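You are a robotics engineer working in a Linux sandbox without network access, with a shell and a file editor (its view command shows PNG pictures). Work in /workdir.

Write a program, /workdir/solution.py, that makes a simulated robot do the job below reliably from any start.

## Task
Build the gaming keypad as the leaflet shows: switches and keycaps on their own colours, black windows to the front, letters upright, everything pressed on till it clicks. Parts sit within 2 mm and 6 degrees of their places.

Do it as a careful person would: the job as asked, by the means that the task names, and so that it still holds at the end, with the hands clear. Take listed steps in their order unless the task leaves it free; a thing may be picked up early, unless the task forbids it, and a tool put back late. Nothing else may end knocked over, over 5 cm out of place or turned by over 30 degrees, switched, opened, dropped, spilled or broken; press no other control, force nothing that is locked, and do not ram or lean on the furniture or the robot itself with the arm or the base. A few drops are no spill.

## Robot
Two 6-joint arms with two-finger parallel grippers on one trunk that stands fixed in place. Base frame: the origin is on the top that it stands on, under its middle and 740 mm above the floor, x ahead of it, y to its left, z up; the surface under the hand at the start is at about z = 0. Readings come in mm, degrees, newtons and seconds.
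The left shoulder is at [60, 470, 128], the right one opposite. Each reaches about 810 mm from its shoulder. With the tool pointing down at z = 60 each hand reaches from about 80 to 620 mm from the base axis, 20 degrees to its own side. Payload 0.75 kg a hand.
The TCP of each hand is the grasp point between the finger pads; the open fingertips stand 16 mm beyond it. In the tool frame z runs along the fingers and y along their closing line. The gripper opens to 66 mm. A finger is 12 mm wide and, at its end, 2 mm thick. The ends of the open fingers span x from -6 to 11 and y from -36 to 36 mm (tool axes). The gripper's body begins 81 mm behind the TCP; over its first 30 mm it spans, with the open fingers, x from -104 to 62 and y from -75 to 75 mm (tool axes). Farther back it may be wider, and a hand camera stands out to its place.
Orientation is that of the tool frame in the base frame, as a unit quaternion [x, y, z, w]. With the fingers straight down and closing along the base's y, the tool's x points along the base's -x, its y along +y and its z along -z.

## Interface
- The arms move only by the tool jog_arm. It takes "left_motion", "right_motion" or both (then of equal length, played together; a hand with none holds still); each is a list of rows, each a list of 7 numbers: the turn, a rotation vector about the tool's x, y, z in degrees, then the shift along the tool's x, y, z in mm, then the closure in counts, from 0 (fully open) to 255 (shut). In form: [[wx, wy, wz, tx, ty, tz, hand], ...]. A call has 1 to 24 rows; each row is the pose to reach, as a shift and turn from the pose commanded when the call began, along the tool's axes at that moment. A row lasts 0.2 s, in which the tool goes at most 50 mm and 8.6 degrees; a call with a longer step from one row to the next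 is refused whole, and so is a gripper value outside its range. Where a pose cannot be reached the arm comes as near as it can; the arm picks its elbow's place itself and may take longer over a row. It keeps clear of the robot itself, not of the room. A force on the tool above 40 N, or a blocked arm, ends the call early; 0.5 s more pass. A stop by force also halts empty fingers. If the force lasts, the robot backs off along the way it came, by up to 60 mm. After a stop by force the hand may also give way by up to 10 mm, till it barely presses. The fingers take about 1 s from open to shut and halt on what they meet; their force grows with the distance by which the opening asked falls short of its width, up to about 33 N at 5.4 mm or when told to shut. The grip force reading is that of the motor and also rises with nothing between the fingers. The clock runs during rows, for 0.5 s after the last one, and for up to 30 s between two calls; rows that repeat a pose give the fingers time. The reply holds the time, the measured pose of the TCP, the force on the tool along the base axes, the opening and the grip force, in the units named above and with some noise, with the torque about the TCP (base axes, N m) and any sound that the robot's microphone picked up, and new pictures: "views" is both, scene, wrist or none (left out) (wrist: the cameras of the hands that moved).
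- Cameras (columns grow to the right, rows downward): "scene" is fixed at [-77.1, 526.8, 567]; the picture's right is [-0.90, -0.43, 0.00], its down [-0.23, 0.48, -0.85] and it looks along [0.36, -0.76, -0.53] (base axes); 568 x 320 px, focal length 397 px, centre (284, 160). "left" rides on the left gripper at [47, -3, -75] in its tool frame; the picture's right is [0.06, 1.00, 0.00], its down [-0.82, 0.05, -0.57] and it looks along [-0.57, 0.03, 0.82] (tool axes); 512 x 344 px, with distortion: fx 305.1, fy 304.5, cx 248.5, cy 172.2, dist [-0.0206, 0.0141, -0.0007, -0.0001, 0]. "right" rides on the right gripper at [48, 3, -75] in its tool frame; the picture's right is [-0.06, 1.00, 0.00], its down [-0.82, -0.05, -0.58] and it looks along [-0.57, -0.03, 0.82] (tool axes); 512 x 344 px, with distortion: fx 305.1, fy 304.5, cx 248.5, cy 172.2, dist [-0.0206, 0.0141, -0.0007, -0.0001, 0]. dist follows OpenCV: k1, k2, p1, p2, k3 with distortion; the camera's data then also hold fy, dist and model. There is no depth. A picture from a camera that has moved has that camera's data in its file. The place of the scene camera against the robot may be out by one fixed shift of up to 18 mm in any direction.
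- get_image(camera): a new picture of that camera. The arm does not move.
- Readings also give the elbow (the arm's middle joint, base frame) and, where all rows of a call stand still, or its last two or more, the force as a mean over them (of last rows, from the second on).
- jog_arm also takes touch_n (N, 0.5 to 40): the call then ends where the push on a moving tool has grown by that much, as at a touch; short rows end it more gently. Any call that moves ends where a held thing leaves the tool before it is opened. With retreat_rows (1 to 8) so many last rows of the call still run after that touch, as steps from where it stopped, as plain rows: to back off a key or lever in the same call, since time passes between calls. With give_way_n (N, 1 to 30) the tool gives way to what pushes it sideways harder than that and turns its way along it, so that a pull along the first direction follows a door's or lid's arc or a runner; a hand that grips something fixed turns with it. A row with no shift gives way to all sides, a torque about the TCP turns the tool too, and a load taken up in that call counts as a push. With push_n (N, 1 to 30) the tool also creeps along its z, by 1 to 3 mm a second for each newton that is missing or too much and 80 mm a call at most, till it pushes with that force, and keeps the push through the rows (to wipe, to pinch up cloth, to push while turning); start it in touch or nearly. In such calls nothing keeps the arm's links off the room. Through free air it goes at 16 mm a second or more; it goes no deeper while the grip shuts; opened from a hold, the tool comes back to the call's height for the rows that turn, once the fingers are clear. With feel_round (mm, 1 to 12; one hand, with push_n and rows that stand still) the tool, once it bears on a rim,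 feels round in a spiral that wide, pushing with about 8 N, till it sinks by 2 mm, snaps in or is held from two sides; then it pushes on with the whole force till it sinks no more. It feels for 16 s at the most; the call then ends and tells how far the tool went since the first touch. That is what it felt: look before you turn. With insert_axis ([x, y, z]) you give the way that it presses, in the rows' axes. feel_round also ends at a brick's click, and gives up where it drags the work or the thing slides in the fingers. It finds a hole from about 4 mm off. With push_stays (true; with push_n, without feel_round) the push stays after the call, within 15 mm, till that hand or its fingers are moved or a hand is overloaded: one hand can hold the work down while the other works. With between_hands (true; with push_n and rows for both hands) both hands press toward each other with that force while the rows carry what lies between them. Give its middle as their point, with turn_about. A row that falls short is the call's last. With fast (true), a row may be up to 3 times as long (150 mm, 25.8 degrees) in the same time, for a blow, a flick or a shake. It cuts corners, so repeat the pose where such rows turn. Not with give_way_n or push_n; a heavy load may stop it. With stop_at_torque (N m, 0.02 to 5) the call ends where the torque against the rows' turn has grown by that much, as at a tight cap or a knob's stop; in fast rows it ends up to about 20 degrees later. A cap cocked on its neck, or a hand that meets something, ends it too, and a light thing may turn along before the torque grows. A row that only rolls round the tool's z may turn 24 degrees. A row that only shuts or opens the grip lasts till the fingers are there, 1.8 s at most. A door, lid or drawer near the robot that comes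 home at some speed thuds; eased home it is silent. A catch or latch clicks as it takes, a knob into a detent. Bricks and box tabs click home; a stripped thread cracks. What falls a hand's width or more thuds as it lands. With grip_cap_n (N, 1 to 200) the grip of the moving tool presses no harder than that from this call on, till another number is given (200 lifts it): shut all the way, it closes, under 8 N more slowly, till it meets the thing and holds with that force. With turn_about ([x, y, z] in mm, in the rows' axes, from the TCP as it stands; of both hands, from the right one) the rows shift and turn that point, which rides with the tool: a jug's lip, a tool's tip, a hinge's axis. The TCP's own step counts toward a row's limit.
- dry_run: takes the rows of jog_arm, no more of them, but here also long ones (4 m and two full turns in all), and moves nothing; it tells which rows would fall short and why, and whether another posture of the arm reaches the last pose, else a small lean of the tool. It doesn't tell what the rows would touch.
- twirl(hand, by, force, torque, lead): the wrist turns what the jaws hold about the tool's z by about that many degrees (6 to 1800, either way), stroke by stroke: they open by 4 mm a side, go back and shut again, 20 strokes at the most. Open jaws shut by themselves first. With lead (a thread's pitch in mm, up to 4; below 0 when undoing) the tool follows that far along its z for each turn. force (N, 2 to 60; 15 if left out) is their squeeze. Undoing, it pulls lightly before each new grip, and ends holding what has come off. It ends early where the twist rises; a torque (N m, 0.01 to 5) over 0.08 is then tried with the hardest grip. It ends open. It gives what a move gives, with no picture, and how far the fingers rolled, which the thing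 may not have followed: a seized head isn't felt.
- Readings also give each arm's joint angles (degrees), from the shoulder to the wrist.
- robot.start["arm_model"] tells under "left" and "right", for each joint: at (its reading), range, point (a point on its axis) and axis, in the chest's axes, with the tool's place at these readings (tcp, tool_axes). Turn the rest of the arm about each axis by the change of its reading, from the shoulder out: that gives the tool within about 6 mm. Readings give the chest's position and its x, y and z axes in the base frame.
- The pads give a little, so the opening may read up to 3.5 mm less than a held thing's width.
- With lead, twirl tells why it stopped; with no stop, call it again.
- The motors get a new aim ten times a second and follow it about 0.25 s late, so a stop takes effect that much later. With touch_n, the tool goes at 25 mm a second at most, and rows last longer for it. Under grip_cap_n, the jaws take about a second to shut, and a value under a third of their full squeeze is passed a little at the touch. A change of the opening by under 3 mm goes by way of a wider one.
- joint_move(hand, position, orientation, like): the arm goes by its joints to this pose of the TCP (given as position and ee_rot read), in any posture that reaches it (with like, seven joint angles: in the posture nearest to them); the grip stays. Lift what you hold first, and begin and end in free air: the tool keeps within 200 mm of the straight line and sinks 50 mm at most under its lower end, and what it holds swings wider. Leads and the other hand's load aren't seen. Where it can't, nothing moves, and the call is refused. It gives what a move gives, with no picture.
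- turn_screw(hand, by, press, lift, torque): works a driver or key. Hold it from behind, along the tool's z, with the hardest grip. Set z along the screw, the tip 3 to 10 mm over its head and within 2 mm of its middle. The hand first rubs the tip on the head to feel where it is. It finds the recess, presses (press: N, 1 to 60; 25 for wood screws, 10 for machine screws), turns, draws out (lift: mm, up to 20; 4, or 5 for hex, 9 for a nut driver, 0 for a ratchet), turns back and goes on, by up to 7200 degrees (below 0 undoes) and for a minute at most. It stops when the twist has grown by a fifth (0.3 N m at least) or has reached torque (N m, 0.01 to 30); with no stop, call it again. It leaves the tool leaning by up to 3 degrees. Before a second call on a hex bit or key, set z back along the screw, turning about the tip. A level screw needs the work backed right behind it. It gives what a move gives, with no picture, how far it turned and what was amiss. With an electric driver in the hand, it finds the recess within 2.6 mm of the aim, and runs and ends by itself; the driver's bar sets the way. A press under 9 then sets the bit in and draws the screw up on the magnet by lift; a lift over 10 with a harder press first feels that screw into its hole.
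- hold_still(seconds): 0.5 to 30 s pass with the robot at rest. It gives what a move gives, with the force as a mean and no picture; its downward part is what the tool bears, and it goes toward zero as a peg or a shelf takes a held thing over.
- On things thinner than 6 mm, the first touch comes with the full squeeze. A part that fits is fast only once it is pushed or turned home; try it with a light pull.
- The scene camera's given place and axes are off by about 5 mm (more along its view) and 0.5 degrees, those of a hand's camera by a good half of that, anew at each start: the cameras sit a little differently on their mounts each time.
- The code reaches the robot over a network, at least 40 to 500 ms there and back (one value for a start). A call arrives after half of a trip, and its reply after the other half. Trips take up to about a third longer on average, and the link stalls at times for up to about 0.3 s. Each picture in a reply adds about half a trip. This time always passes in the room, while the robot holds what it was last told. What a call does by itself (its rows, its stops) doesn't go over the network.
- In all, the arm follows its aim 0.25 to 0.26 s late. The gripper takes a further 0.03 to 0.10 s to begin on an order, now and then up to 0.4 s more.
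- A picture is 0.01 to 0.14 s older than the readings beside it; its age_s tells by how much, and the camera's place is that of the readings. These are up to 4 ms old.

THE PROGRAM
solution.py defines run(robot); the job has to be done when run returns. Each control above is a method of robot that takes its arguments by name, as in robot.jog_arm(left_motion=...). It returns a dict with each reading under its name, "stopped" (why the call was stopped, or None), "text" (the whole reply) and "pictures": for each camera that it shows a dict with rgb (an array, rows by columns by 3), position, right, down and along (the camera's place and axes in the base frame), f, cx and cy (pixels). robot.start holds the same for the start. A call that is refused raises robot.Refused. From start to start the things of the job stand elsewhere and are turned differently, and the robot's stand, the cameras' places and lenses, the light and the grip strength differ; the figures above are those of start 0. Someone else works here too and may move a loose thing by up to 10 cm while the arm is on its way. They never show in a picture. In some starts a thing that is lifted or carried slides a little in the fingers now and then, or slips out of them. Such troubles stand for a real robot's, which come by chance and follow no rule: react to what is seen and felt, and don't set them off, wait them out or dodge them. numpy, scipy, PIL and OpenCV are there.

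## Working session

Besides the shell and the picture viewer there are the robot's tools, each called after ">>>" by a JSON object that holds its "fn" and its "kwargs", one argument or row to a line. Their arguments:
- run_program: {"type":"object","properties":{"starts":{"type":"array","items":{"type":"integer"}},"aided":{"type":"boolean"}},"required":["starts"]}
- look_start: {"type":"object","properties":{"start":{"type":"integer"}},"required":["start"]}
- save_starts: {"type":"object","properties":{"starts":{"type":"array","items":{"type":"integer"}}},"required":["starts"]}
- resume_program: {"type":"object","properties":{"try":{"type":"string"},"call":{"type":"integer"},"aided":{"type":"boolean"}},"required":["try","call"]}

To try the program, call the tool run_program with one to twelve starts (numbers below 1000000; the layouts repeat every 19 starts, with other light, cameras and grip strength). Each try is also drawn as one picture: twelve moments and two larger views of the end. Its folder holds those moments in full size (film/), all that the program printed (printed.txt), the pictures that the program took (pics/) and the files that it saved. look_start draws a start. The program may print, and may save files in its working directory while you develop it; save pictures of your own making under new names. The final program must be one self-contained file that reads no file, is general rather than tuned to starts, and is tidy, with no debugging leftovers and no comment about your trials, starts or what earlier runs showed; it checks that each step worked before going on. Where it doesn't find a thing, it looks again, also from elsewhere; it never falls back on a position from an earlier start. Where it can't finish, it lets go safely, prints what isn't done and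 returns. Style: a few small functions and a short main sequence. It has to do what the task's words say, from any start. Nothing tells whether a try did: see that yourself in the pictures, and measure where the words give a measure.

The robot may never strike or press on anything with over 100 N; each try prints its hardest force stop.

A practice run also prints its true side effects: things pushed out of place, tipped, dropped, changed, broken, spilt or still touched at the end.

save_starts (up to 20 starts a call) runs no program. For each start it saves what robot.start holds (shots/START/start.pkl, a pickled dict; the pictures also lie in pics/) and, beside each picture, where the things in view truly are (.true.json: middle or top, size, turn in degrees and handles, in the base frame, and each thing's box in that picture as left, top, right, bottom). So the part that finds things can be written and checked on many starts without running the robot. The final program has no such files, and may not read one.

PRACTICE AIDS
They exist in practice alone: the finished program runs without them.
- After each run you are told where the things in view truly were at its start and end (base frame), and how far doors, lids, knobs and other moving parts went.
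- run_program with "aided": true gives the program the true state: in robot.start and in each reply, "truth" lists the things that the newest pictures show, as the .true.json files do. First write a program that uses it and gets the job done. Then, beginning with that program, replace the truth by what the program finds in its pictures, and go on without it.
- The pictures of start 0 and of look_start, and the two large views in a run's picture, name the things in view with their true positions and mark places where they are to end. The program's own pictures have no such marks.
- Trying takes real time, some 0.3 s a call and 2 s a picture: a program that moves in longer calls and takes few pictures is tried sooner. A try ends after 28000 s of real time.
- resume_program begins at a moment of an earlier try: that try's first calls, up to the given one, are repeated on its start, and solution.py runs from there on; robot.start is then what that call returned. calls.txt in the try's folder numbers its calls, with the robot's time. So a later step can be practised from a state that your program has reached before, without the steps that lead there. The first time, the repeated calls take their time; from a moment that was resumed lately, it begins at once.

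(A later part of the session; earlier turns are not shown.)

View /workdir/my/m.png

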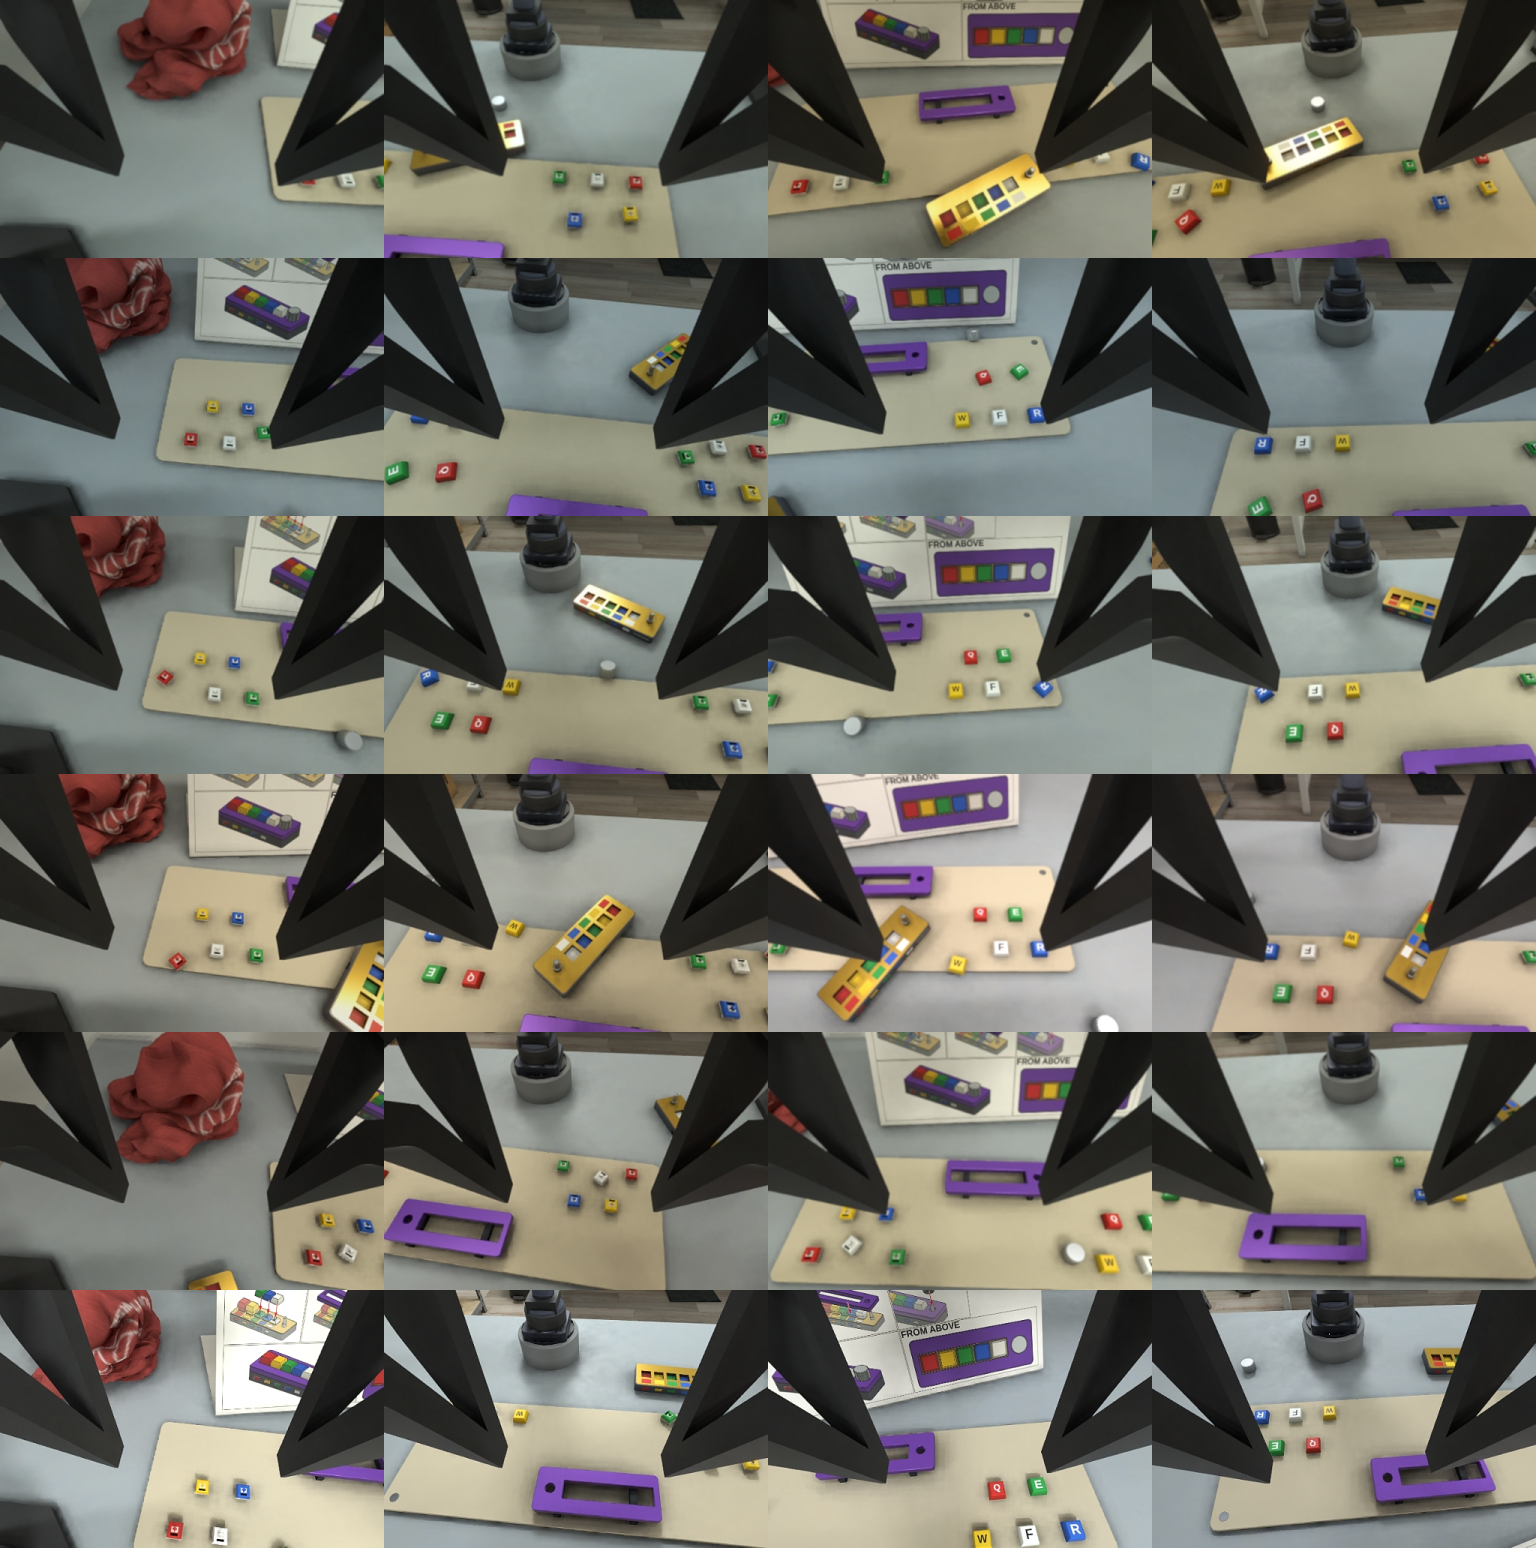

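```bash
cd /workdir; ls; ls src dev runs; wc -l src/*.py; cat src/s0_head.py src/s1_geom.py src/s2_shapes.py
```

```text
__pycache__
dev
my
pics
runs
shots
solution.py
src
start0
dev:
an1.py
an2.py
an3.py
an4.py
arm1.py
base0.py
build.sh
cover.py
crop.py
fitparts.py
kin.py
lay.py
lib.py
mont.py
rect.py
shapes_dev.py
show.py
tools.py
vis.py

runs:
002_start1
003_start3
004_start3
005_start3
006_start3
007_start3
008_start3
009_start3
010_start3
011_start3
012_start3
013_start10
014_start19
014_start21
014_start27
014_start30
014_start35
014_start36

src:
dbg.py
s0_head.py
s1_geom.py
s2_shapes.py
s3_view.py
s4_arm.py
x1.py
x2.py
x3.py
   28 src/dbg.py
   10 src/s0_head.py
   61 src/s1_geom.py
  135 src/s2_shapes.py
  136 src/s3_view.py
  151 src/s4_arm.py
   84 src/x1.py
   24 src/x2.py
   21 src/x3.py
  650 total
"""Builds the gaming keypad: switches, keycaps, top frame and volume knob, in the leaflet's order.

Poses are 4 x 4 matrices in the base frame (mm, degrees). A part's own axes have x along the
row of keys (red to knob), y to the back and z up.
"""
import cv2
import numpy as np
from scipy.spatial.transform import Rotation


# ---------------------------------------------------------------- poses

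def turn(vector):
    return cv2.Rodrigues(np.radians(np.asarray(vector, float)))[0]


def turn_of(R):
    return Rotation.from_matrix(R).as_rotvec(degrees=True)


def pose(place=(0, 0, 0), R=np.eye(3)):
    T = np.eye(4)
    T[:3, :3], T[:3, 3] = R, place
    return T


def level(x, y, z, yaw=0):
    return pose([x, y, z], turn([0, 0, yaw]))


def inv(T):
    return pose(-T[:3, :3].T @ T[:3, 3], T[:3, :3].T)


def carry(T, points):
    return np.asarray(points, float) @ T[:3, :3].T + T[:3, 3]


def moved(T, step):
    """T shifted by step[:3] and turned about its own origin by step[3:], both in base axes."""
    return pose(T[:3, 3] + step[:3], turn(step[3:]) @ T[:3, :3])


def offset(A, B):
    """The step that takes B to A."""
    return np.r_[A[:3, 3] - B[:3, 3], turn_of(A[:3, :3] @ B[:3, :3].T)]


def raised(T, height):
    return pose([0, 0, height]) @ T


def yaw_of(T):
    return np.degrees(np.arctan2(T[1, 0] - T[0, 1], T[0, 0] + T[1, 1]))


def tilt_of(T):
    return np.degrees(np.arccos(np.clip(T[2, 2], -1, 1)))


def apart(A, B):
    return np.linalg.norm(A[:2, 3] - B[:2, 3])


def ramp(x, low, high):
    return np.clip((x - low) / (high - low), 0, 1)


DOWN = pose(R=np.diag([-1.0, 1.0, -1.0]))


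# ---------------------------------------------------------------- the kit

COLOURS = ['red', 'yellow', 'green', 'blue', 'white']
HUES = {'red': 0, 'yellow': 50, 'gold': 43, 'green': 132, 'blue': 222, 'purple': 272}
TONES = ['any', 'black', 'white', 'grey', 'dark', *HUES]
KEY_X = {colour: -50.1 + 19.05 * k for k, colour in enumerate(COLOURS)}
SHAFT_X = 50.0
LETTERS = {
    'red': [[(-1.4, 4.3), (-3, 3.2), (-3.5, 2), (-3.5, -0.2), (-2.5, -1.8), (-0.8, -2.6), (0.5, -4.2), (2.5, -4.2),
             (2.7, -3.5), (1.4, -3), (1.2, -2.5), (2.2, -1.9), (3.2, -0.6), (3.4, 1.5), (3, 3), (1.9, 4), (0.3, 4.5)],
            [(-1.7, 2.2), (-1.8, 0.1), (-1.3, -0.8), (0, -1.3), (1.4, -0.5), (1.7, 1.5), (1, 2.8), (-0.6, 3.2)]],
    'yellow': [[(-4.4, 3.1), (-2.7, -3.3), (-1.4, -3.3), (0, 1.4), (1.4, -3.3), (2.7, -3.3), (4.4, 3.1), (3.2, 3.1),
                (2.1, -1.8), (0.7, 3.1), (-0.7, 3.1), (-2.1, -1.8), (-3.2, 3.1)]],
    'green': [[(-3.6, -4.3), (3.5, -4.3), (3.5, -2.8), (-1.7, -2.8), (-1.7, -0.6), (2.8, -0.6), (2.8, 0.85),
               (-1.7, 0.85), (-1.7, 3), (3.2, 3), (3.2, 4.4), (-3.6, 4.4)]],
    'blue': [[(-3.9, 4.3), (-3.9, -4.4), (-2.1, -4.4), (-2.1, -1.2), (0, -1.2), (2, -4.4), (3.9, -4.4), (1.9, -0.8),
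              (3.6, 1), (3.2, 3.2), (1.3, 4.3)],
             [(-2.1, 0.4), (0.6, 0.4), (1.7, 1.1), (1.7, 2), (1.1, 2.7), (-2.1, 2.9)]],
    'white': [[(3, 4.1), (-3, 4.1), (-3, -4.1), (-1.5, -4.1), (-1.5, -1), (2.9, -1), (2.9, 0.15), (-1.5, 0.15),
               (-1.5, 3), (3, 3)]],
}


def box(width, depth, x=0, y=0, radius=0):
    corners = []
    for k, (sx, sy) in enumerate([(1, 1), (-1, 1), (-1, -1), (1, -1)]):
        for a in np.radians(90 * k + np.array([0, 30, 60, 90] if radius else [0])):
            corners.append([x + sx * (width / 2 - radius) + radius * np.cos(a),
                            y + sy * (depth / 2 - radius) + radius * np.sin(a)])
    return np.array(corners)


def disc(diameter, x=0, sides=12):
    a = np.arange(sides) * 2 * np.pi / sides
    return np.c_[x + diameter / 2 * np.cos(a), diameter / 2 * np.sin(a)]


def at_height(outline, z):
    return np.c_[outline, np.full(len(outline), z)]


def solid(low, z0, high, z1, tone, top=None):
    """The faces of a prism or frustum, each as (corners, tone, height of its layer)."""
    a, b, layer = at_height(low, z0), at_height(high, z1), (z0 + z1) / 2
    sides = [(np.array([a[k - 1], a[k], b[k], b[k - 1]]), tone, layer) for k in range(len(a))]
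    return sides + [(a[::-1], tone, layer), (b, top or tone, layer)]


def block(outline, z0, z1, tone, top=None):
    return solid(outline, z0, outline, z1, tone, top)


def marked(faces, marks):
    """Faces with marks (outline, tone) painted on the last one."""
    corners, _, layer = faces[-1]
    return faces + [(at_height(np.array(outline, float), corners[0, 2]), tone, layer) for outline, tone in marks]


def case_faces():
    """The origin lies on top of the plate."""
    faces = marked(block(box(131.2, 46.6, radius=5), -16.5, 0, 'dark', 'gold'),
                   [mark for colour, x in KEY_X.items()
                    for mark in ((box(14.4, 14.4, x), 'any'), (box(14, 9, x, -15.55), colour))])
    for colour, x in KEY_X.items():
        faces.append((np.insert(box(10.1, 5.2, x, -7.6), 1, -24, axis=1), colour, faces[0][2]))
    return faces + block(disc(9.1, SHAFT_X), 0, 6, 'grey') + block(disc(6, SHAFT_X), 6, 17.2, 'grey')


def switch_faces(colour):
    """The origin lies under the flange, which comes to rest on the plate."""
    housing = marked(solid(box(14.8, 14.8), 0.8, box(12.4, 12), 6.05, colour),
                     [(box(6.9, 5.3), 'white'), (box(7.1, 2.1, 0, -4.7), 'black')])
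    return (block(box(13.7, 13.7), -5, 0, 'white') + block(box(15.2, 15.2), 0, 0.8, 'white') + housing
            + block(box(3.9, 1.1), 6.05, 9.75, colour) + block(box(1.1, 3.9), 6.05, 9.75, colour))


def cap_faces(colour):
    ink = 'black' if colour in ('yellow', 'white') else 'white'
    return marked(solid(box(18.1, 18.1), 0, box(15.2, 15.2), 9.3, colour), zip(LETTERS[colour], (ink, colour)))


def frame_faces():
    return marked(block(box(131.7, 47.8, radius=4), 0, 7.5, 'purple'),
                  [(box(95.9, 19.3, -12.1), 'any'), (disc(10.6, SHAFT_X), 'any')])


def knob_faces():
    return block(disc(19.6, sides=24), 0, 14.6, 'grey')


def finger_faces(width, whole):
    """The fingers as a hand's camera sees them: their ends, or (whole) all that they hide."""
    outline = np.array([[8.5, 0.5, 16.8], [-1.15, -0.1, 15.2], [-13.7, 3.26, -20.6], [15.9, 17.3, -20.6]])
    if whole:
        outline = np.vstack([outline[:2], [[-27.5, 6.96, -60], [-30, 120, -60], [20, 120, -40], [18.1, 22.3, -31.8]]])
    return [(((outline + [0, width / 2, 0]) * [1, side, 1])[::side], 'black', 0) for side in (1, -1)]


class Shape:
    """Flat faces, with points spaced along their edges."""

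    def __init__(self, faces, spacing=1.0):
        outlines = [face[0] for face in faces]
        self.corners = np.vstack(outlines)
        self.ends = np.cumsum([len(outline) for outline in outlines])
        self.tones = np.array([TONES.index(face[1]) for face in faces])
        self.layers = np.array([face[2] for face in faces])
        self.anchors = np.array([outline[0] for outline in outlines])
        following = np.vstack([np.roll(outline, -1, 0) for outline in outlines])
        self.normals = np.add.reduceat(np.cross(self.corners, following), np.r_[0, self.ends[:-1]])
        self.normals /= np.linalg.norm(self.normals, axis=1)[:, None]
        edges = following - self.corners
        lengths = np.linalg.norm(edges, axis=1)
        counts = np.round(lengths / spacing).astype(int)
        k = np.repeat(np.arange(len(edges)), counts)
        share = np.concatenate([(np.arange(n) + 0.5) / n for n in counts if n])
        self.points = self.corners[k] + edges[k] * share[:, None]
        self.tangents = edges[k] / lengths[k, None]
        self.owners = np.searchsorted(self.ends, k, side='right')

    def facing(self, eye):
        return ((eye - self.anchors) * self.normals).sum(1) > 0


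def hand_shape(width):
    shape = Shape(finger_faces(width, True), 20)
    shape.normals[:], shape.anchors[:] = [0, 0, -1], 0
    return shape


SHAPES = {'case': Shape(case_faces(), 1.2), 'frame': Shape(frame_faces(), 1.5), 'knob': Shape(knob_faces()),
          **{colour + ' switch': Shape(switch_faces(colour), 0.7) for colour in COLOURS},
          **{colour + ' cap': Shape(cap_faces(colour), 0.7) for colour in COLOURS}}
```

```bash
cd /workdir; cat src/s3_view.py src/s4_arm.py
```

```text
# ---------------------------------------------------------------- pictures

def likeness(rgb, tone):
    """How much each pixel looks like a tone, from 0 to 1."""
    top, low = rgb.max(-1), rgb.min(-1)
    strength = (top - low) / (top + 12)
    if tone in HUES:
        r, g, b = rgb[..., 0], rgb[..., 1], rgb[..., 2]
        hue = np.degrees(np.arctan2(1.732 * (g - b), 2 * r - g - b))
        return ramp(np.abs((hue - HUES[tone] + 180) % 360 - 180), 30, 16) * ramp(strength, 0.25, 0.42)
    if tone == 'black':
        return ramp(top, 130, 70)
    return ramp(strength, 0.55, 0.3)


class View:
    """An undistorted picture, the pose of its camera, and the shapes that stand in front of all else."""

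    def __init__(self, picture, eye, cover=()):
        self.eye, self.cover = eye, list(cover)
        self.focus = np.array([picture['f'], picture.get('fy', picture['f'])])
        self.centre = np.array([picture['cx'], picture['cy']])
        self.size = picture['rgb'].shape[1::-1]
        K = np.r_[np.c_[np.diag(self.focus), self.centre], [[0, 0, 1]]]
        maps = cv2.initUndistortRectifyMap(K, np.array(picture.get('dist', [0] * 5), float), None, K, self.size,
                                           cv2.CV_32FC1)
        self.rgb = cv2.remap(picture['rgb'].astype(np.float32), *maps, cv2.INTER_CUBIC,
                             borderMode=cv2.BORDER_REPLICATE).clip(0, 255)

    def project(self, points):
        c = carry(inv(self.eye), points)
        return c[..., :2] / np.maximum(c[..., 2:], 5) * self.focus + self.centre

    def on_level(self, pixel, z):
        ray = self.eye[:3, :3] @ np.r_[(np.array(pixel) - self.centre) / self.focus, 1]
        return self.eye[:3, 3] + ray * (z - self.eye[2, 3]) / min(ray[2], -0.05)

    def draw(self, items):
        """Which face shows at each half pixel (later items cover earlier ones), and the faces' tones and normals."""
        labels = np.zeros((self.size[1] * 2, self.size[0] * 2), np.uint16)
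        tones, normals, first = [[0]], [[0, 0, 0]], 1
        for shape, T in items:
            eye = carry(inv(T), self.eye[:3, 3])
            corners = np.round((self.project(carry(T, shape.corners)) * 2 + 0.5) * 16).astype(np.int32)
            polygons, facing = np.split(corners, shape.ends[:-1]), shape.facing(eye)
            for k in np.argsort(-np.abs(shape.layers - eye[2]), kind='stable'):
                if facing[k]:
                    cv2.fillPoly(labels, [polygons[k]], int(first + k), shift=4)
            first += len(shape.tones)
            tones.append(shape.tones)
            normals.append(shape.normals @ T[:3, :3].T)
        return labels, np.concatenate(tones), np.vstack(normals)

    def edges(self, shape, T, behind=(), before=()):
        """The edge points that should show: each one's place on the shape, pixel, outward normal and two tones."""
        labels, tones, normals = self.draw([*behind, (shape, T), *before])
        first = 1 + sum(len(other.tones) for other, _ in behind)
        last = first + len(shape.tones)
        pixels = self.project(carry(T, shape.points))
        along = self.project(carry(T, shape.points + 0.1 * shape.tangents)) - pixels
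        out = along[:, ::-1] * [-1, 1] / (np.linalg.norm(along, axis=1)[:, None] + 1e-9)
        inside = ((pixels > 3) & (pixels < np.array(self.size) - 4)).all(1)
        probes = pixels[:, None] + out[:, None] * np.array([-1.7, -0.8, 0.8, 1.7])[:, None]
        probes = np.round(probes * 2 + 0.5).astype(int) * inside[:, None, None]
        seen = labels[probes[..., 1], probes[..., 0]].astype(int)
        own, tone, mine = shape.owners + first, tones[seen], (seen >= first) & (seen < last)
        keep = (inside & shape.facing(carry(inv(T), self.eye[:3, 3]))[shape.owners] & mine[:, 1]
                & ((normals[seen[:, 1]] * normals[own]).sum(1) > 0.85) & (tone[:, 1] == tones[own])
                & (tone[:, 0] == tone[:, 1]) & (tone[:, 2] == tone[:, 3]) & (seen[:, 2:] < last).all(1)
                & ((tone[:, 2] != tone[:, 1]) | ~mine[:, 2]))
        return shape.points[keep], pixels[keep], out[keep], tone[keep, 1], tone[keep, 2]

    def profiles(self, pixels, out, inner, outer, reach):
        """For each edge point, how well each half pixel along its normal suits that edge, and how steep it is."""
        steps = np.arange(-reach - 2, reach + 2.01, 0.5)
        probes = pixels[:, None] + out[:, None] * steps[:, None]
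        line = sum(cv2.remap(self.rgb, (probes + out[:, None, ::-1] * [k, -k]).astype(np.float32), None,
                             cv2.INTER_LINEAR, borderMode=cv2.BORDER_REPLICATE) for k in (-0.8, 0, 0.8)) / 3
        slope = np.sqrt(((line[:, 5:-3] - line[:, 3:-5]) ** 2).mean(-1))
        suit = slope / (slope + 5)
        within, without = line[:, 1:-7], line[:, 7:-1]
        for tones, near, others, far in ((inner, within, outer, without), (outer, without, inner, within)):
            for tone in set(tones) - {0}:
                rows, name = tones == tone, TONES[tone]
                suit[rows] *= 0.1 + 0.9 * likeness(near[rows], name)
                if name == 'black':
                    suit[rows] *= 0.05 + 0.95 * ramp((far[rows].max(-1) + 5) / (near[rows].max(-1) + 5), 1.15, 1.8)
                elif name in HUES:
                    suit[rows] *= 1 - 0.6 * likeness(far[rows], name) * (others[rows, None] <= TONES.index('dark'))
        suit[:, 1:-1] *= (slope[:, 1:-1] >= slope[:, :-2]) & (slope[:, 1:-1] > slope[:, 2:])
        suit[:, [0, -1]] = 0
        return steps[4:-4], suit, slope

    def match(self, pixels, out, inner, outer, reach):
        """For each edge point, how far along its normal the picture has that edge, and how surely."""
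        steps, suit, slope = self.profiles(pixels, out, inner, outer, reach)
        i, j = np.arange(len(suit)), (suit * np.exp(-(steps / reach) ** 2)).argmax(1).clip(1, len(steps) - 2)
        left, top, right = slope[i, j - 1], slope[i, j], slope[i, j + 1]
        return steps[j] + 0.5 * np.clip(0.5 * (right - left) / (2 * top - left - right + 1e-6), -0.5, 0.5), suit[i, j]

    def slide(self, shape, T, reach, behind=(), before=()):
        """T shifted across the picture, by up to reach pixels, to where the shape's edges suit best."""
        points, pixels, out, inner, outer = self.edges(shape, T, behind, before)
        if len(points) < 12:
            return T
        suit = cv2.dilate(self.profiles(pixels, out, inner, outer, reach)[1], np.ones((1, 7)))
        shifts = np.mgrid[-reach:reach + 1:2, -reach:reach + 1:2].reshape(2, -1).T
        shifts = shifts[np.linalg.norm(shifts, axis=1) < reach]
        best = shifts[suit[np.arange(len(out)), np.round((shifts @ out.T + reach) * 2).astype(int)].mean(1).argmax()]
        depth = carry(inv(self.eye) @ T, points)[:, 2].mean()
        return pose(self.eye[:3, :2] @ (best / self.focus * depth)) @ T

    def fit(self, shape, T, spread, behind=(), before=(), reaches=(7, 4, 3, 2), prior=None):
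        """The pose near T that suits the picture best, a score from 0 to 1, and the information on that pose."""
        prior = T if prior is None else prior
        stiffness = np.diag(1 / np.array(spread, float) ** 2)
        for reach in reaches:
            points, pixels, out, inner, outer = self.edges(shape, T, behind, before)
            if len(points) < 12:
                return T, 0.0, stiffness * 0
            shift, suit = self.match(pixels, out, inner, outer, reach)
            goal = (pixels * out).sum(1) + shift
            for _ in range(4):
                places = carry(T, points)
                c = carry(inv(self.eye), places)
                miss = goal - (self.project(places) * out).sum(1)
                g = out * self.focus / c[:, 2:]
                g = np.c_[g, -(g * c[:, :2]).sum(1) / c[:, 2]] @ self.eye[:3, :3].T
                J = np.c_[g, np.radians(np.cross(places - T[:3, 3], g))]
                weights = suit / (miss ** 2 + (0.3 * reach) ** 2)
                information = J.T @ (J * weights[:, None])
                T = moved(T, np.linalg.solve(information + stiffness,
                                             J.T @ (weights * miss) + stiffness @ offset(prior, T)))
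        return T, float(np.mean(ramp(suit, 0.1, 0.5) * np.exp(-(miss / 0.9) ** 2))), information


# ---------------------------------------------------------------- the arms

JOINTS = [0, 1, 3, 4, 5, 6]
LEADS = np.array([[-0.25, -1.1, -0.65, -0.25, -0.25, -0.4],    # aim minus angle of each joint, on its way down
                  [0.25, 0.2, 0.2, 0.25, 0.25, 0.4]])          # and on its way up
STIFFNESS = np.array([3000, 3700, 3700, 1500, 1500, 800])      # N mm per degree
MOUNTS = {'left': pose([47.5, -2.85, -75.1], turn([-28.11, -26.44, 83.62])),
          'right': pose([47.5, 2.85, -75.2], turn([-26.89, -28.51, 90.21]))}


class Chain:
    """The kinematics of an arm."""

    def __init__(self, start, side):
        model, chest = start['arm_model'][side], np.round(start['chest position'])
        self.at, self.range = np.array(model['at'])[JOINTS], np.array(model['range'])[JOINTS]
        self.points, self.axes = np.array(model['point'])[JOINTS] + chest, np.array(model['axis'])[JOINTS]
        self.axes /= np.linalg.norm(self.axes, axis=1)[:, None]
        self.home = pose(model['tcp'] + chest, Rotation.from_matrix(np.array(model['tool_axes']).T).as_matrix())

    def forward(self, q):
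        """The tool's pose and its change for a degree of each joint."""
        T, points, axes = np.eye(4), [], []
        for point, axis, angle in zip(self.points, self.axes, q - self.at):
            points.append(carry(T, point))
            axes.append(T[:3, :3] @ axis)
            R = turn(axis * angle)
            T = T @ pose(point - R @ point, R)
        T = T @ self.home
        return T, np.c_[np.radians(np.cross(axes, T[:3, 3] - points)), axes].T

    def inverse(self, T, q):
        for _ in range(40):
            reached, J = self.forward(q)
            miss = offset(T, reached)
            if np.abs(miss).max() < 1e-3:
                break
            step = np.linalg.solve(J.T @ J + 1e-4 * np.eye(6), J.T @ miss)
            q = q + step * min(1, 20 / np.abs(step).max())
        return q


class Arm:
    """One arm. Its joints are soft and read a little wrong: both are learnt and made up for."""

    def __init__(self, robot, side):
        self.robot, self.side = robot, side
        self.chain, self.mount = Chain(robot.start, side), MOUNTS[side]
        self.error, self.doubt = np.zeros(6), np.diag([0.01, 1, 1, 4, 4, 0.01])
        self.leads, self.closure = LEADS.copy(), 0
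        self.read(robot.start)
        self.aim = self.q

    def read(self, reply):
        self.reply, self.width = reply, reply[self.side + '_width']
        T = pose(reply[self.side + '_position'], Rotation.from_quat(reply[self.side + '_ee_rot']).as_matrix())
        self.q = self.chain.inverse(T, np.array(reply[self.side + '_joint angles'])[JOINTS])

    @property
    def tool(self):
        return self.chain.forward(self.q + self.error)[0]

    def joints_for(self, T):
        q = self.chain.inverse(T, self.q + self.error) - self.error
        q[5] = (q[5] + 180) % 360 - 180
        return q

    def play(self, aims, **options):
        """Aims the joints at these angles, one row each."""
        for first in range(0, len(aims), 24):
            origin, batch = inv(self.chain.forward(self.aim)[0]), aims[first:first + 24]
            steps = [origin @ self.chain.forward(aim)[0] for aim in batch]
            rows = [[*turn_of(T[:3, :3]).tolist(), *T[:3, 3].tolist(), self.closure] for T in steps]
            self.read(self.robot.jog_arm(**{self.side + '_motion': rows}, **options))
            self.aim = batch[-1]
            if self.reply['stopped']:
                self.aim = self.q
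                return

    def rows_to(self, aims, pace):
        """These aims with as many between them as it takes to keep to pace (mm a row)."""
        rows = []
        for last, aim in zip([self.aim, *aims], aims):
            speeds = np.array([self.chain.forward(q)[1] @ (aim - last) for q in np.linspace(last, aim, 5)])
            count = np.linalg.norm(speeds.reshape(5, 2, 3), axis=2).max(0) / [pace, 7.8]
            rows += list(np.linspace(last, aim, int(count.max()) + 2)[1:])
        return rows

    def go(self, *goals, pace=40, **options):
        """Takes the tool through these poses, with each joint's aim ahead by its sag and friction."""
        aims, q = [], self.q
        for T in goals:
            last, q = q, self.joints_for(T)
            way = np.sign(q - last) * (np.abs(q - last) > 0.05)
            aims.append(q + self.leads.mean(0) + way * (self.leads[1] - self.leads[0]) / 2)
        rows = self.rows_to(aims, pace)
        before = rows[-2] if len(rows) > 1 else self.aim
        if np.abs(q - last).max() > 2:
            rows[-1:] = [before + share * (rows[-1] - before) for share in (0.65, 0.92, 1)]
        self.play(rows, **options)
        if not self.reply['stopped'] and pace:
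            lesson = np.clip(0.7 * (q - self.q), -0.25, 0.25)
            self.leads = np.clip(self.leads + lesson * [way < 0, way > 0], LEADS - 1.2, LEADS + 1.2)

    def settle(self, T, within=0.35, tries=4):
        for _ in range(tries):
            if np.abs(offset(T, self.tool)[:3]).max() < within:
                break
            self.go(T)

    def jump(self, T):
        read = self.chain.forward(self.joints_for(T) + self.leads.mean(0))[0]
        self.read(self.robot.joint_move(hand=self.side, position=read[:3, 3].tolist(),
                                        orientation=Rotation.from_matrix(read[:3, :3]).as_quat().tolist()))
        self.aim = self.chain.inverse(read, self.q)

    def bearing(self, T, force):
        """The aim at which the tool, held at T, pushes with this force (N, base axes)."""
        q = self.joints_for(T)
        return q + self.leads.mean(0) + np.degrees(self.chain.forward(q + self.error)[1][:3].T @ force) / STIFFNESS

    def grip(self, closure, **options):
        self.closure = closure
        self.play([self.aim], **options)

    def look(self):
        picture = self.robot.get_image(camera=self.side)['pictures'][self.side]
        return View(picture, self.tool @ self.mount, [(hand_shape(self.width), self.tool)])

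    def find_mount(self, picture):
        """Finds where the camera sits on the hand, from the open fingers in its picture."""
        view, fingers = View(picture, self.mount), Shape(finger_faces(self.width, False))
        T, score, _ = view.fit(fingers, view.slide(fingers, pose(), 30), [4, 4, 4, 0.3, 0.3, 0.3],
                               reaches=(12, 8, 5, 3, 2), prior=pose())
        if score > 0.6:
            self.mount = inv(T) @ self.mount
        return score

    def learn(self, T, information, z):
        """Learns the joints' errors from a thing that was seen at T and stands level at height z."""
        tool, J = self.chain.forward(self.q + self.error)
        J = np.r_[J[:3] + np.radians(np.cross(J[3:].T, T[:3, 3] - tool[:3, 3])).T, J[3:]][2:5]
        noise = 4 * np.linalg.inv(information + 1e-4 * np.eye(6))[2:5, 2:5] + np.diag([0.7, 0.3, 0.3]) ** 2
        miss = offset(level(*T[:2, 3], z, yaw_of(T)), T)[2:5]
        spread = np.linalg.inv(J @ self.doubt @ J.T + noise)
        if miss @ spread @ miss < 16:
            gain = self.doubt @ J.T @ spread
            self.error = self.error + gain @ miss
            self.doubt = self.doubt - gain @ J @ self.doubt + 0.002 * np.diag([0, 1, 1, 1, 1, 0])
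```

```bash
cd /workdir; cat src/dbg.py src/x1.py src/x3.py dev/lib.py dev/show.py dev/build.sh
```

```text
# ---- development hooks
import pickle, time
np.set_printoptions(precision=2, suppress=True, linewidth=220)
LOG, SHOTS = [], []
_read, _look, _fit = Arm.read, Arm.look, View.fit
def _r(self, reply):
    _read(self, reply)
    LOG.append(dict(side=self.side, q=self.q, error=self.error.copy(), leads=self.leads.copy(), arm=self, r={k: v for k, v in reply.items() if k not in ('pictures', 'arm_model')}))
    if len(LOG) > 1 and 'aim' not in LOG[-2]: LOG[-2]['aim'] = getattr(LOG[-2]['arm'], 'aim', None)
    if reply.get('stopped') or reply.get('heard'): print('   !', self.side, reply['t'], reply.get('stopped'), reply.get('heard'))
_init = View.__init__
def _i(self, picture, eye, cover=()):
    _init(self, picture, eye, cover); self.picture = picture; self.fits = []
def _l(self, *a, **k):
    v = _look(self, *a, **k)
    SHOTS.append(dict(side=self.side, picture=v.picture, eye=v.eye.copy(), tool=self.tool, width=self.width, q=self.q, error=self.error.copy(), t=self.reply['t'], fits=v.fits, truth=self.reply.get('truth')))
    v.n = len(SHOTS) - 1
    return v
def _f(self, shape, T, spread, *a, **k):
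    out = _fit(self, shape, T, spread, *a, **k)
    self.fits.append((next((n for n, s in SHAPES.items() if s is shape), None), T, out[0], out[1]))
    return out
Arm.read, Arm.look, View.fit, View.__init__ = _r, _l, _f, _i
def save(robot):
    for e in LOG:
        a = e.pop('arm'); e.setdefault('aim', a.aim)
    pickle.dump(dict(log=LOG, shots=SHOTS, start={k: v for k, v in robot.start.items() if k != 'pictures'}), open('log.pkl', 'wb'))
def short(n): return n.replace('key switch', 'switch').replace('keycap', 'cap').replace('keypad top ', '').replace('keypad case', 'case').replace('volume ', '')
REST = {'case': 16.5, 'frame': 7, 'knob': 0, 'switch': 5, 'cap': 0}
TIP = {'switch': 1.5, 'cap': 2.0, 'frame': 1.5, 'knob': 5}
import json
def kind(n): return n.split()[-1]
def truth_of(robot):
    out = {}
    for t in robot.start['truth']:
        n = short(t['name'])
        if kind(n) in REST: out[n] = level(*t['centre'][:2], 6.3 + REST[kind(n)], t['yaw'])
    return out
def grasp(name, flip): return level(0, 0, 0, 180 * flip) @ pose([3, 0, 16 + TIP[kind(name)]]) @ DOWN
def track(arm, view, name, T, reach=0, spread=(5, 5, 2, 1, 1, 5), before=(), behind=()):
    shape = SHAPES[name]; before = list(before) + view.cover
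    G = view.slide(shape, T, reach, behind, before) if reach else T
    return view.fit(shape, G, spread, behind, before, prior=T)
def pick(arm, W, name, flip):
    G = grasp(name, flip)
    arm.closure = 0 if name == 'frame' else 105
    arm.go(raised(arm.tool, 100 - arm.tool[2, 3]), raised(W[name] @ G, 60), raised(W[name] @ G, 25))
    v = arm.look(); T, s, H = track(arm, v, name, W[name], 50, (15, 15, 3, 1, 1, 5)); print(name, 'high', offset(T, W[name]), s)
    W[name] = T = level(*T[:3, 3], yaw_of(T))
    arm.go(raised(T @ G, 10), T @ G, pace=10)
    arm.settle(T @ G, 0.7)
    v = arm.look(); T, s, H = track(arm, v, name, W[name], 12); print(name, 'low', offset(T, W[name]), s, 'miss', offset(T @ G, arm.tool))
    T = level(*T[:3, 3], yaw_of(T)); arm.settle(T @ G, 0.7)
    held = inv(arm.tool) @ T
    arm.grip(255); print('width', arm.width)
    arm.go(raised(arm.tool, 35), pace=20)
    v = arm.look(); T, s, H = v.fit(SHAPES[name], arm.tool @ held, (2, 2, 2, 3, 3, 3), (), v.cover)
    print('held', offset(inv(arm.tool) @ T, inv(G)), s, np.sqrt(np.diag(np.linalg.inv(H))))
    return inv(arm.tool) @ T
def sight(arm, W, name, held, seat, reach=0):
    v = arm.look()
    P, s1, _ = v.fit(SHAPES[name], arm.tool @ held, (1, 1, 1, 1.5, 1.5, 1.5), (), v.cover, reaches=(4, 3, 2))
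    C, s2, H = track(arm, v, 'case', W['case'], reach, (4, 4, 2, .7, .7, 2), [(SHAPES[name], P)])
    print(' #%d' % v.n, 'case moved', offset(C, W['case']), round(s2, 2), 'slip', offset(inv(arm.tool) @ P, held)[:3], round(s1, 2), 'rel', offset(inv(C) @ P, seat))
    W['case'] = C
    return inv(arm.tool) @ P

def study(arm, W):
    arm.go(W['case'] @ pose([-30, 0, 90]) @ DOWN)
    for k in range(2):
        v = arm.look(); T, s, H = track(arm, v, 'case', W['case'], 60, (15, 15, 10, 4, 4, 4)); print('case', offset(T, W['case']), s)
        rel = inv(arm.tool) @ T; arm.learn(T, H, 22.8); W['case'] = arm.tool @ rel; print(arm.error, W['case'][:3, 3], tilt_of(W['case']))
        if k == 0: arm.go(W['case'] @ pose([-10, 0, 65]) @ DOWN)
def trial(A, W, name, flip, seat, free, offs):
    held = pick(A, W, name, flip)
    def at(h, o=(0, 0, 0)): return W['case'] @ level(o[0], o[1], 0, 0) @ raised(seat, h) @ level(0, 0, 0, o[2]) @ inv(held)
    A.go(raised(A.tool, 90 - A.tool[2, 3]), at(35), at(free + 8))
    held = sight(A, W, name, held, seat, 24)
    for o in offs:
        print('== try', o)
        A.go(at(free + 2, o), pace=5); A.settle(at(free + 2, o)); print(offset(at(free + 2, o), A.tool))
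        held = sight(A, W, name, held, seat)
        A.settle(at(free + 1.5, o), 0.3, 3); print(offset(at(free + 1.5, o), A.tool))
        leads = A.leads.copy(); heard = []
        for h in (free - 1, free - 4):
            A.go(at(h, o), pace=2); A.leads = leads.copy(); heard.append(A.reply.get('heard')); print(h, offset(inv(W['case']) @ A.tool @ held, seat), A.reply[A.side + '_wrist_force'])
        for f in (5, 9, 14):
            if 'snap' in heard: break
            A.play(A.rows_to([A.bearing(A.tool, [0, 0, -f])], 3)); heard.append(A.reply.get('heard')); print('f', f, offset(inv(W['case']) @ A.tool @ held, seat), A.reply[A.side + '_wrist_force'], A.width)
        held = sight(A, W, name, held, seat)
        A.play(A.rows_to([A.bearing(A.tool, [0, 0, 0])], 10))
        if 'snap' in heard: break
    A.grip({'switch': 150, 'frame': 0}.get(kind(name), 135)); A.go(raised(A.tool, 20), pace=10)
    v = A.look(); C, s, H = track(A, v, 'case', W['case']); P, s1, _ = track(A, v, name, C @ seat, 0, (2, 2, 3, 5, 5, 5))
    print('end', offset(inv(C) @ P, seat), s, s1); W['case'] = C

def run(robot):
  try:
    print(list(robot.start))
    st = pickle.load(open('/workdir/shots/3/start.pkl', 'rb')); pics = st['pictures']; now = dict(robot.start)
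    st['truth'] = json.load(open('/workdir/shots/3/pics/000_scene.true.json'))['things']; robot.start = st
    W = truth_of(robot); W['frame'][2, 3] = 13.3
    L, R = Arm(robot, 'left'), Arm(robot, 'right')
    L.find_mount(pics['left']); R.find_mount(pics['right']); L.read(now); R.read(now); L.error = np.array([0, -0.06, -0.2, -2.34, -1.13, 0]); R.error = np.array([0, -0.22, 0.04, -0.21, 1.16, 0])
    R.jump(pose([250, -50, 130]) @ DOWN)
    study(R, W)
    trial(R, W, 'red cap', 1, pose([KEY_X['red'], 0, 6.5]), 4, [(0, 0, 0), (0, 0, 0)])
    trial(R, W, 'green cap', 1, pose([KEY_X['green'], 0, 6.5]), 4, [(2, 0, 0), (1.2, 0, 0), (.6, 0, 0), (0, 0, 0)])
    trial(R, W, 'blue cap', 1, pose([KEY_X['blue'], 0, 6.5]), 4, [(0, 2, 0), (0, 1.2, 0), (0, .6, 0), (0, 0, 0)])
    trial(R, W, 'frame', 1, pose([0, 0, 0]), 17, [(0, 0, 0), (0, 0, 0)])
  finally:
    save(robot)
def run(robot):
  try:
    L, R = Arm(robot, 'left'), Arm(robot, 'right')
    print(L.chain.range.tolist())
    R.go(level(230, -330, 200) @ DOWN)
    for A, ys in ((L, (90, 280)), (R, (-200, -10))):
        for x, y, yaw in ((160, ys[1], 0), (160, ys[0], 0), (290, ys[0], 180), (290, ys[1], 180)):
            A.go(level(x, y, 190, yaw) @ DOWN); A.look()
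        if TEST:
          for yaw in (90, -90, 0, 180):
            A.go(level(200, 0, 100, yaw) @ DOWN)
            for z in (40, 100):
                rows = []
                for x in range(170, 50, -10):
                    D = inv(A.chain.forward(A.aim)[0]) @ level(x, 0, z, yaw) @ DOWN
                    rows.append([*turn_of(D[:3, :3]).tolist(), *D[:3, 3].tolist(), 0])
                print(A.side, yaw, z, robot.dry_run(**{A.side + '_motion': rows})['text'][:330])
        A.go(level(230, 330 if A is L else -330, 200) @ DOWN)
  finally:
    save(robot)
TEST = 0
import glob, json, pickle, sys, time, os
for f in sorted(glob.glob('/workdir/src/s[0-9]*.py')): exec(compile(open(f).read(), f, 'exec'))
sys.path.insert(0,'/workdir/dev')
from mont import mont
np.set_printoptions(precision=2, suppress=True, linewidth=220)
def short(n): return n.replace('key switch', 'switch').replace('keycap', 'cap').replace('keypad top ', '').replace('keypad case', 'case').replace('volume ', '')
def load(run):
    r,_,st=str(run).partition(':')
    return pickle.load(open(glob.glob('/workdir/runs/%03d_start%s/log.pkl'%(int(r),st or '*'))[0],'rb'))
def view_of(s): return View(s['picture'], s['eye'].copy(), [(hand_shape(s['width']), s['tool'])])
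def overlay(view, items, zoom=2, roi=None, text=None, cover=True):
    im=cv2.resize(view.rgb[...,::-1].astype(np.uint8),None,fx=zoom,fy=zoom,interpolation=cv2.INTER_CUBIC)
    for n,(shape,T) in enumerate(items):
        uv=view.edges(shape,T,items[:n],list(items[n+1:])+(view.cover if cover else []))[1]
        for p in (uv+.5)*zoom-.5: cv2.circle(im,tuple(int(v) for v in np.round(p*4)),3,(255,0,255),-1,cv2.LINE_AA,2)
    if roi is not None:
        x,y,r=roi; im=cv2.getRectSubPix(im,(int(2*r*zoom),int(2*r*zoom)),(float(x*zoom),float(y*zoom)))
    im=np.ascontiguousarray(im[::-1,::-1])
    if text: cv2.putText(im,text,(3,14),0,.45,(0,255,255),1)
    return im
exec(open('/workdir/dev/lib.py').read())
# show.py run cols zoom crop(0=full) idx...
run,cols,zoom,crop=sys.argv[1],int(sys.argv[2]),float(sys.argv[3]),int(sys.argv[4])
S=load(run)['shots']; ims=[]
for a in sys.argv[5:]:
    raw=a.endswith('r'); i=int(a.rstrip('r')); s=S[i]; v=view_of(s)
    last={}
    for n,T0,T,sc in s['fits']:
        if n and sc>.15: last[n]=T
    items=[] if raw else [(SHAPES[n],T) for n,T in sorted(last.items(),key=lambda x:x[1][2,3]+(0 if x[0]=='case' else 20))]
    uv=v.project(carry(s['tool'],[3,0,18]))
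    ims.append(overlay(v,items,zoom,(*uv,crop) if crop else None,text=f"#{i} t{s['t']}"))
mont(ims,cols)
#!/bin/bash
# usage: build.sh files...   (concatenates into solution.py)
cd /workdir/src; cat "$@" > /workdir/solution.py; python3 -m py_compile /workdir/solution.py && echo built
```

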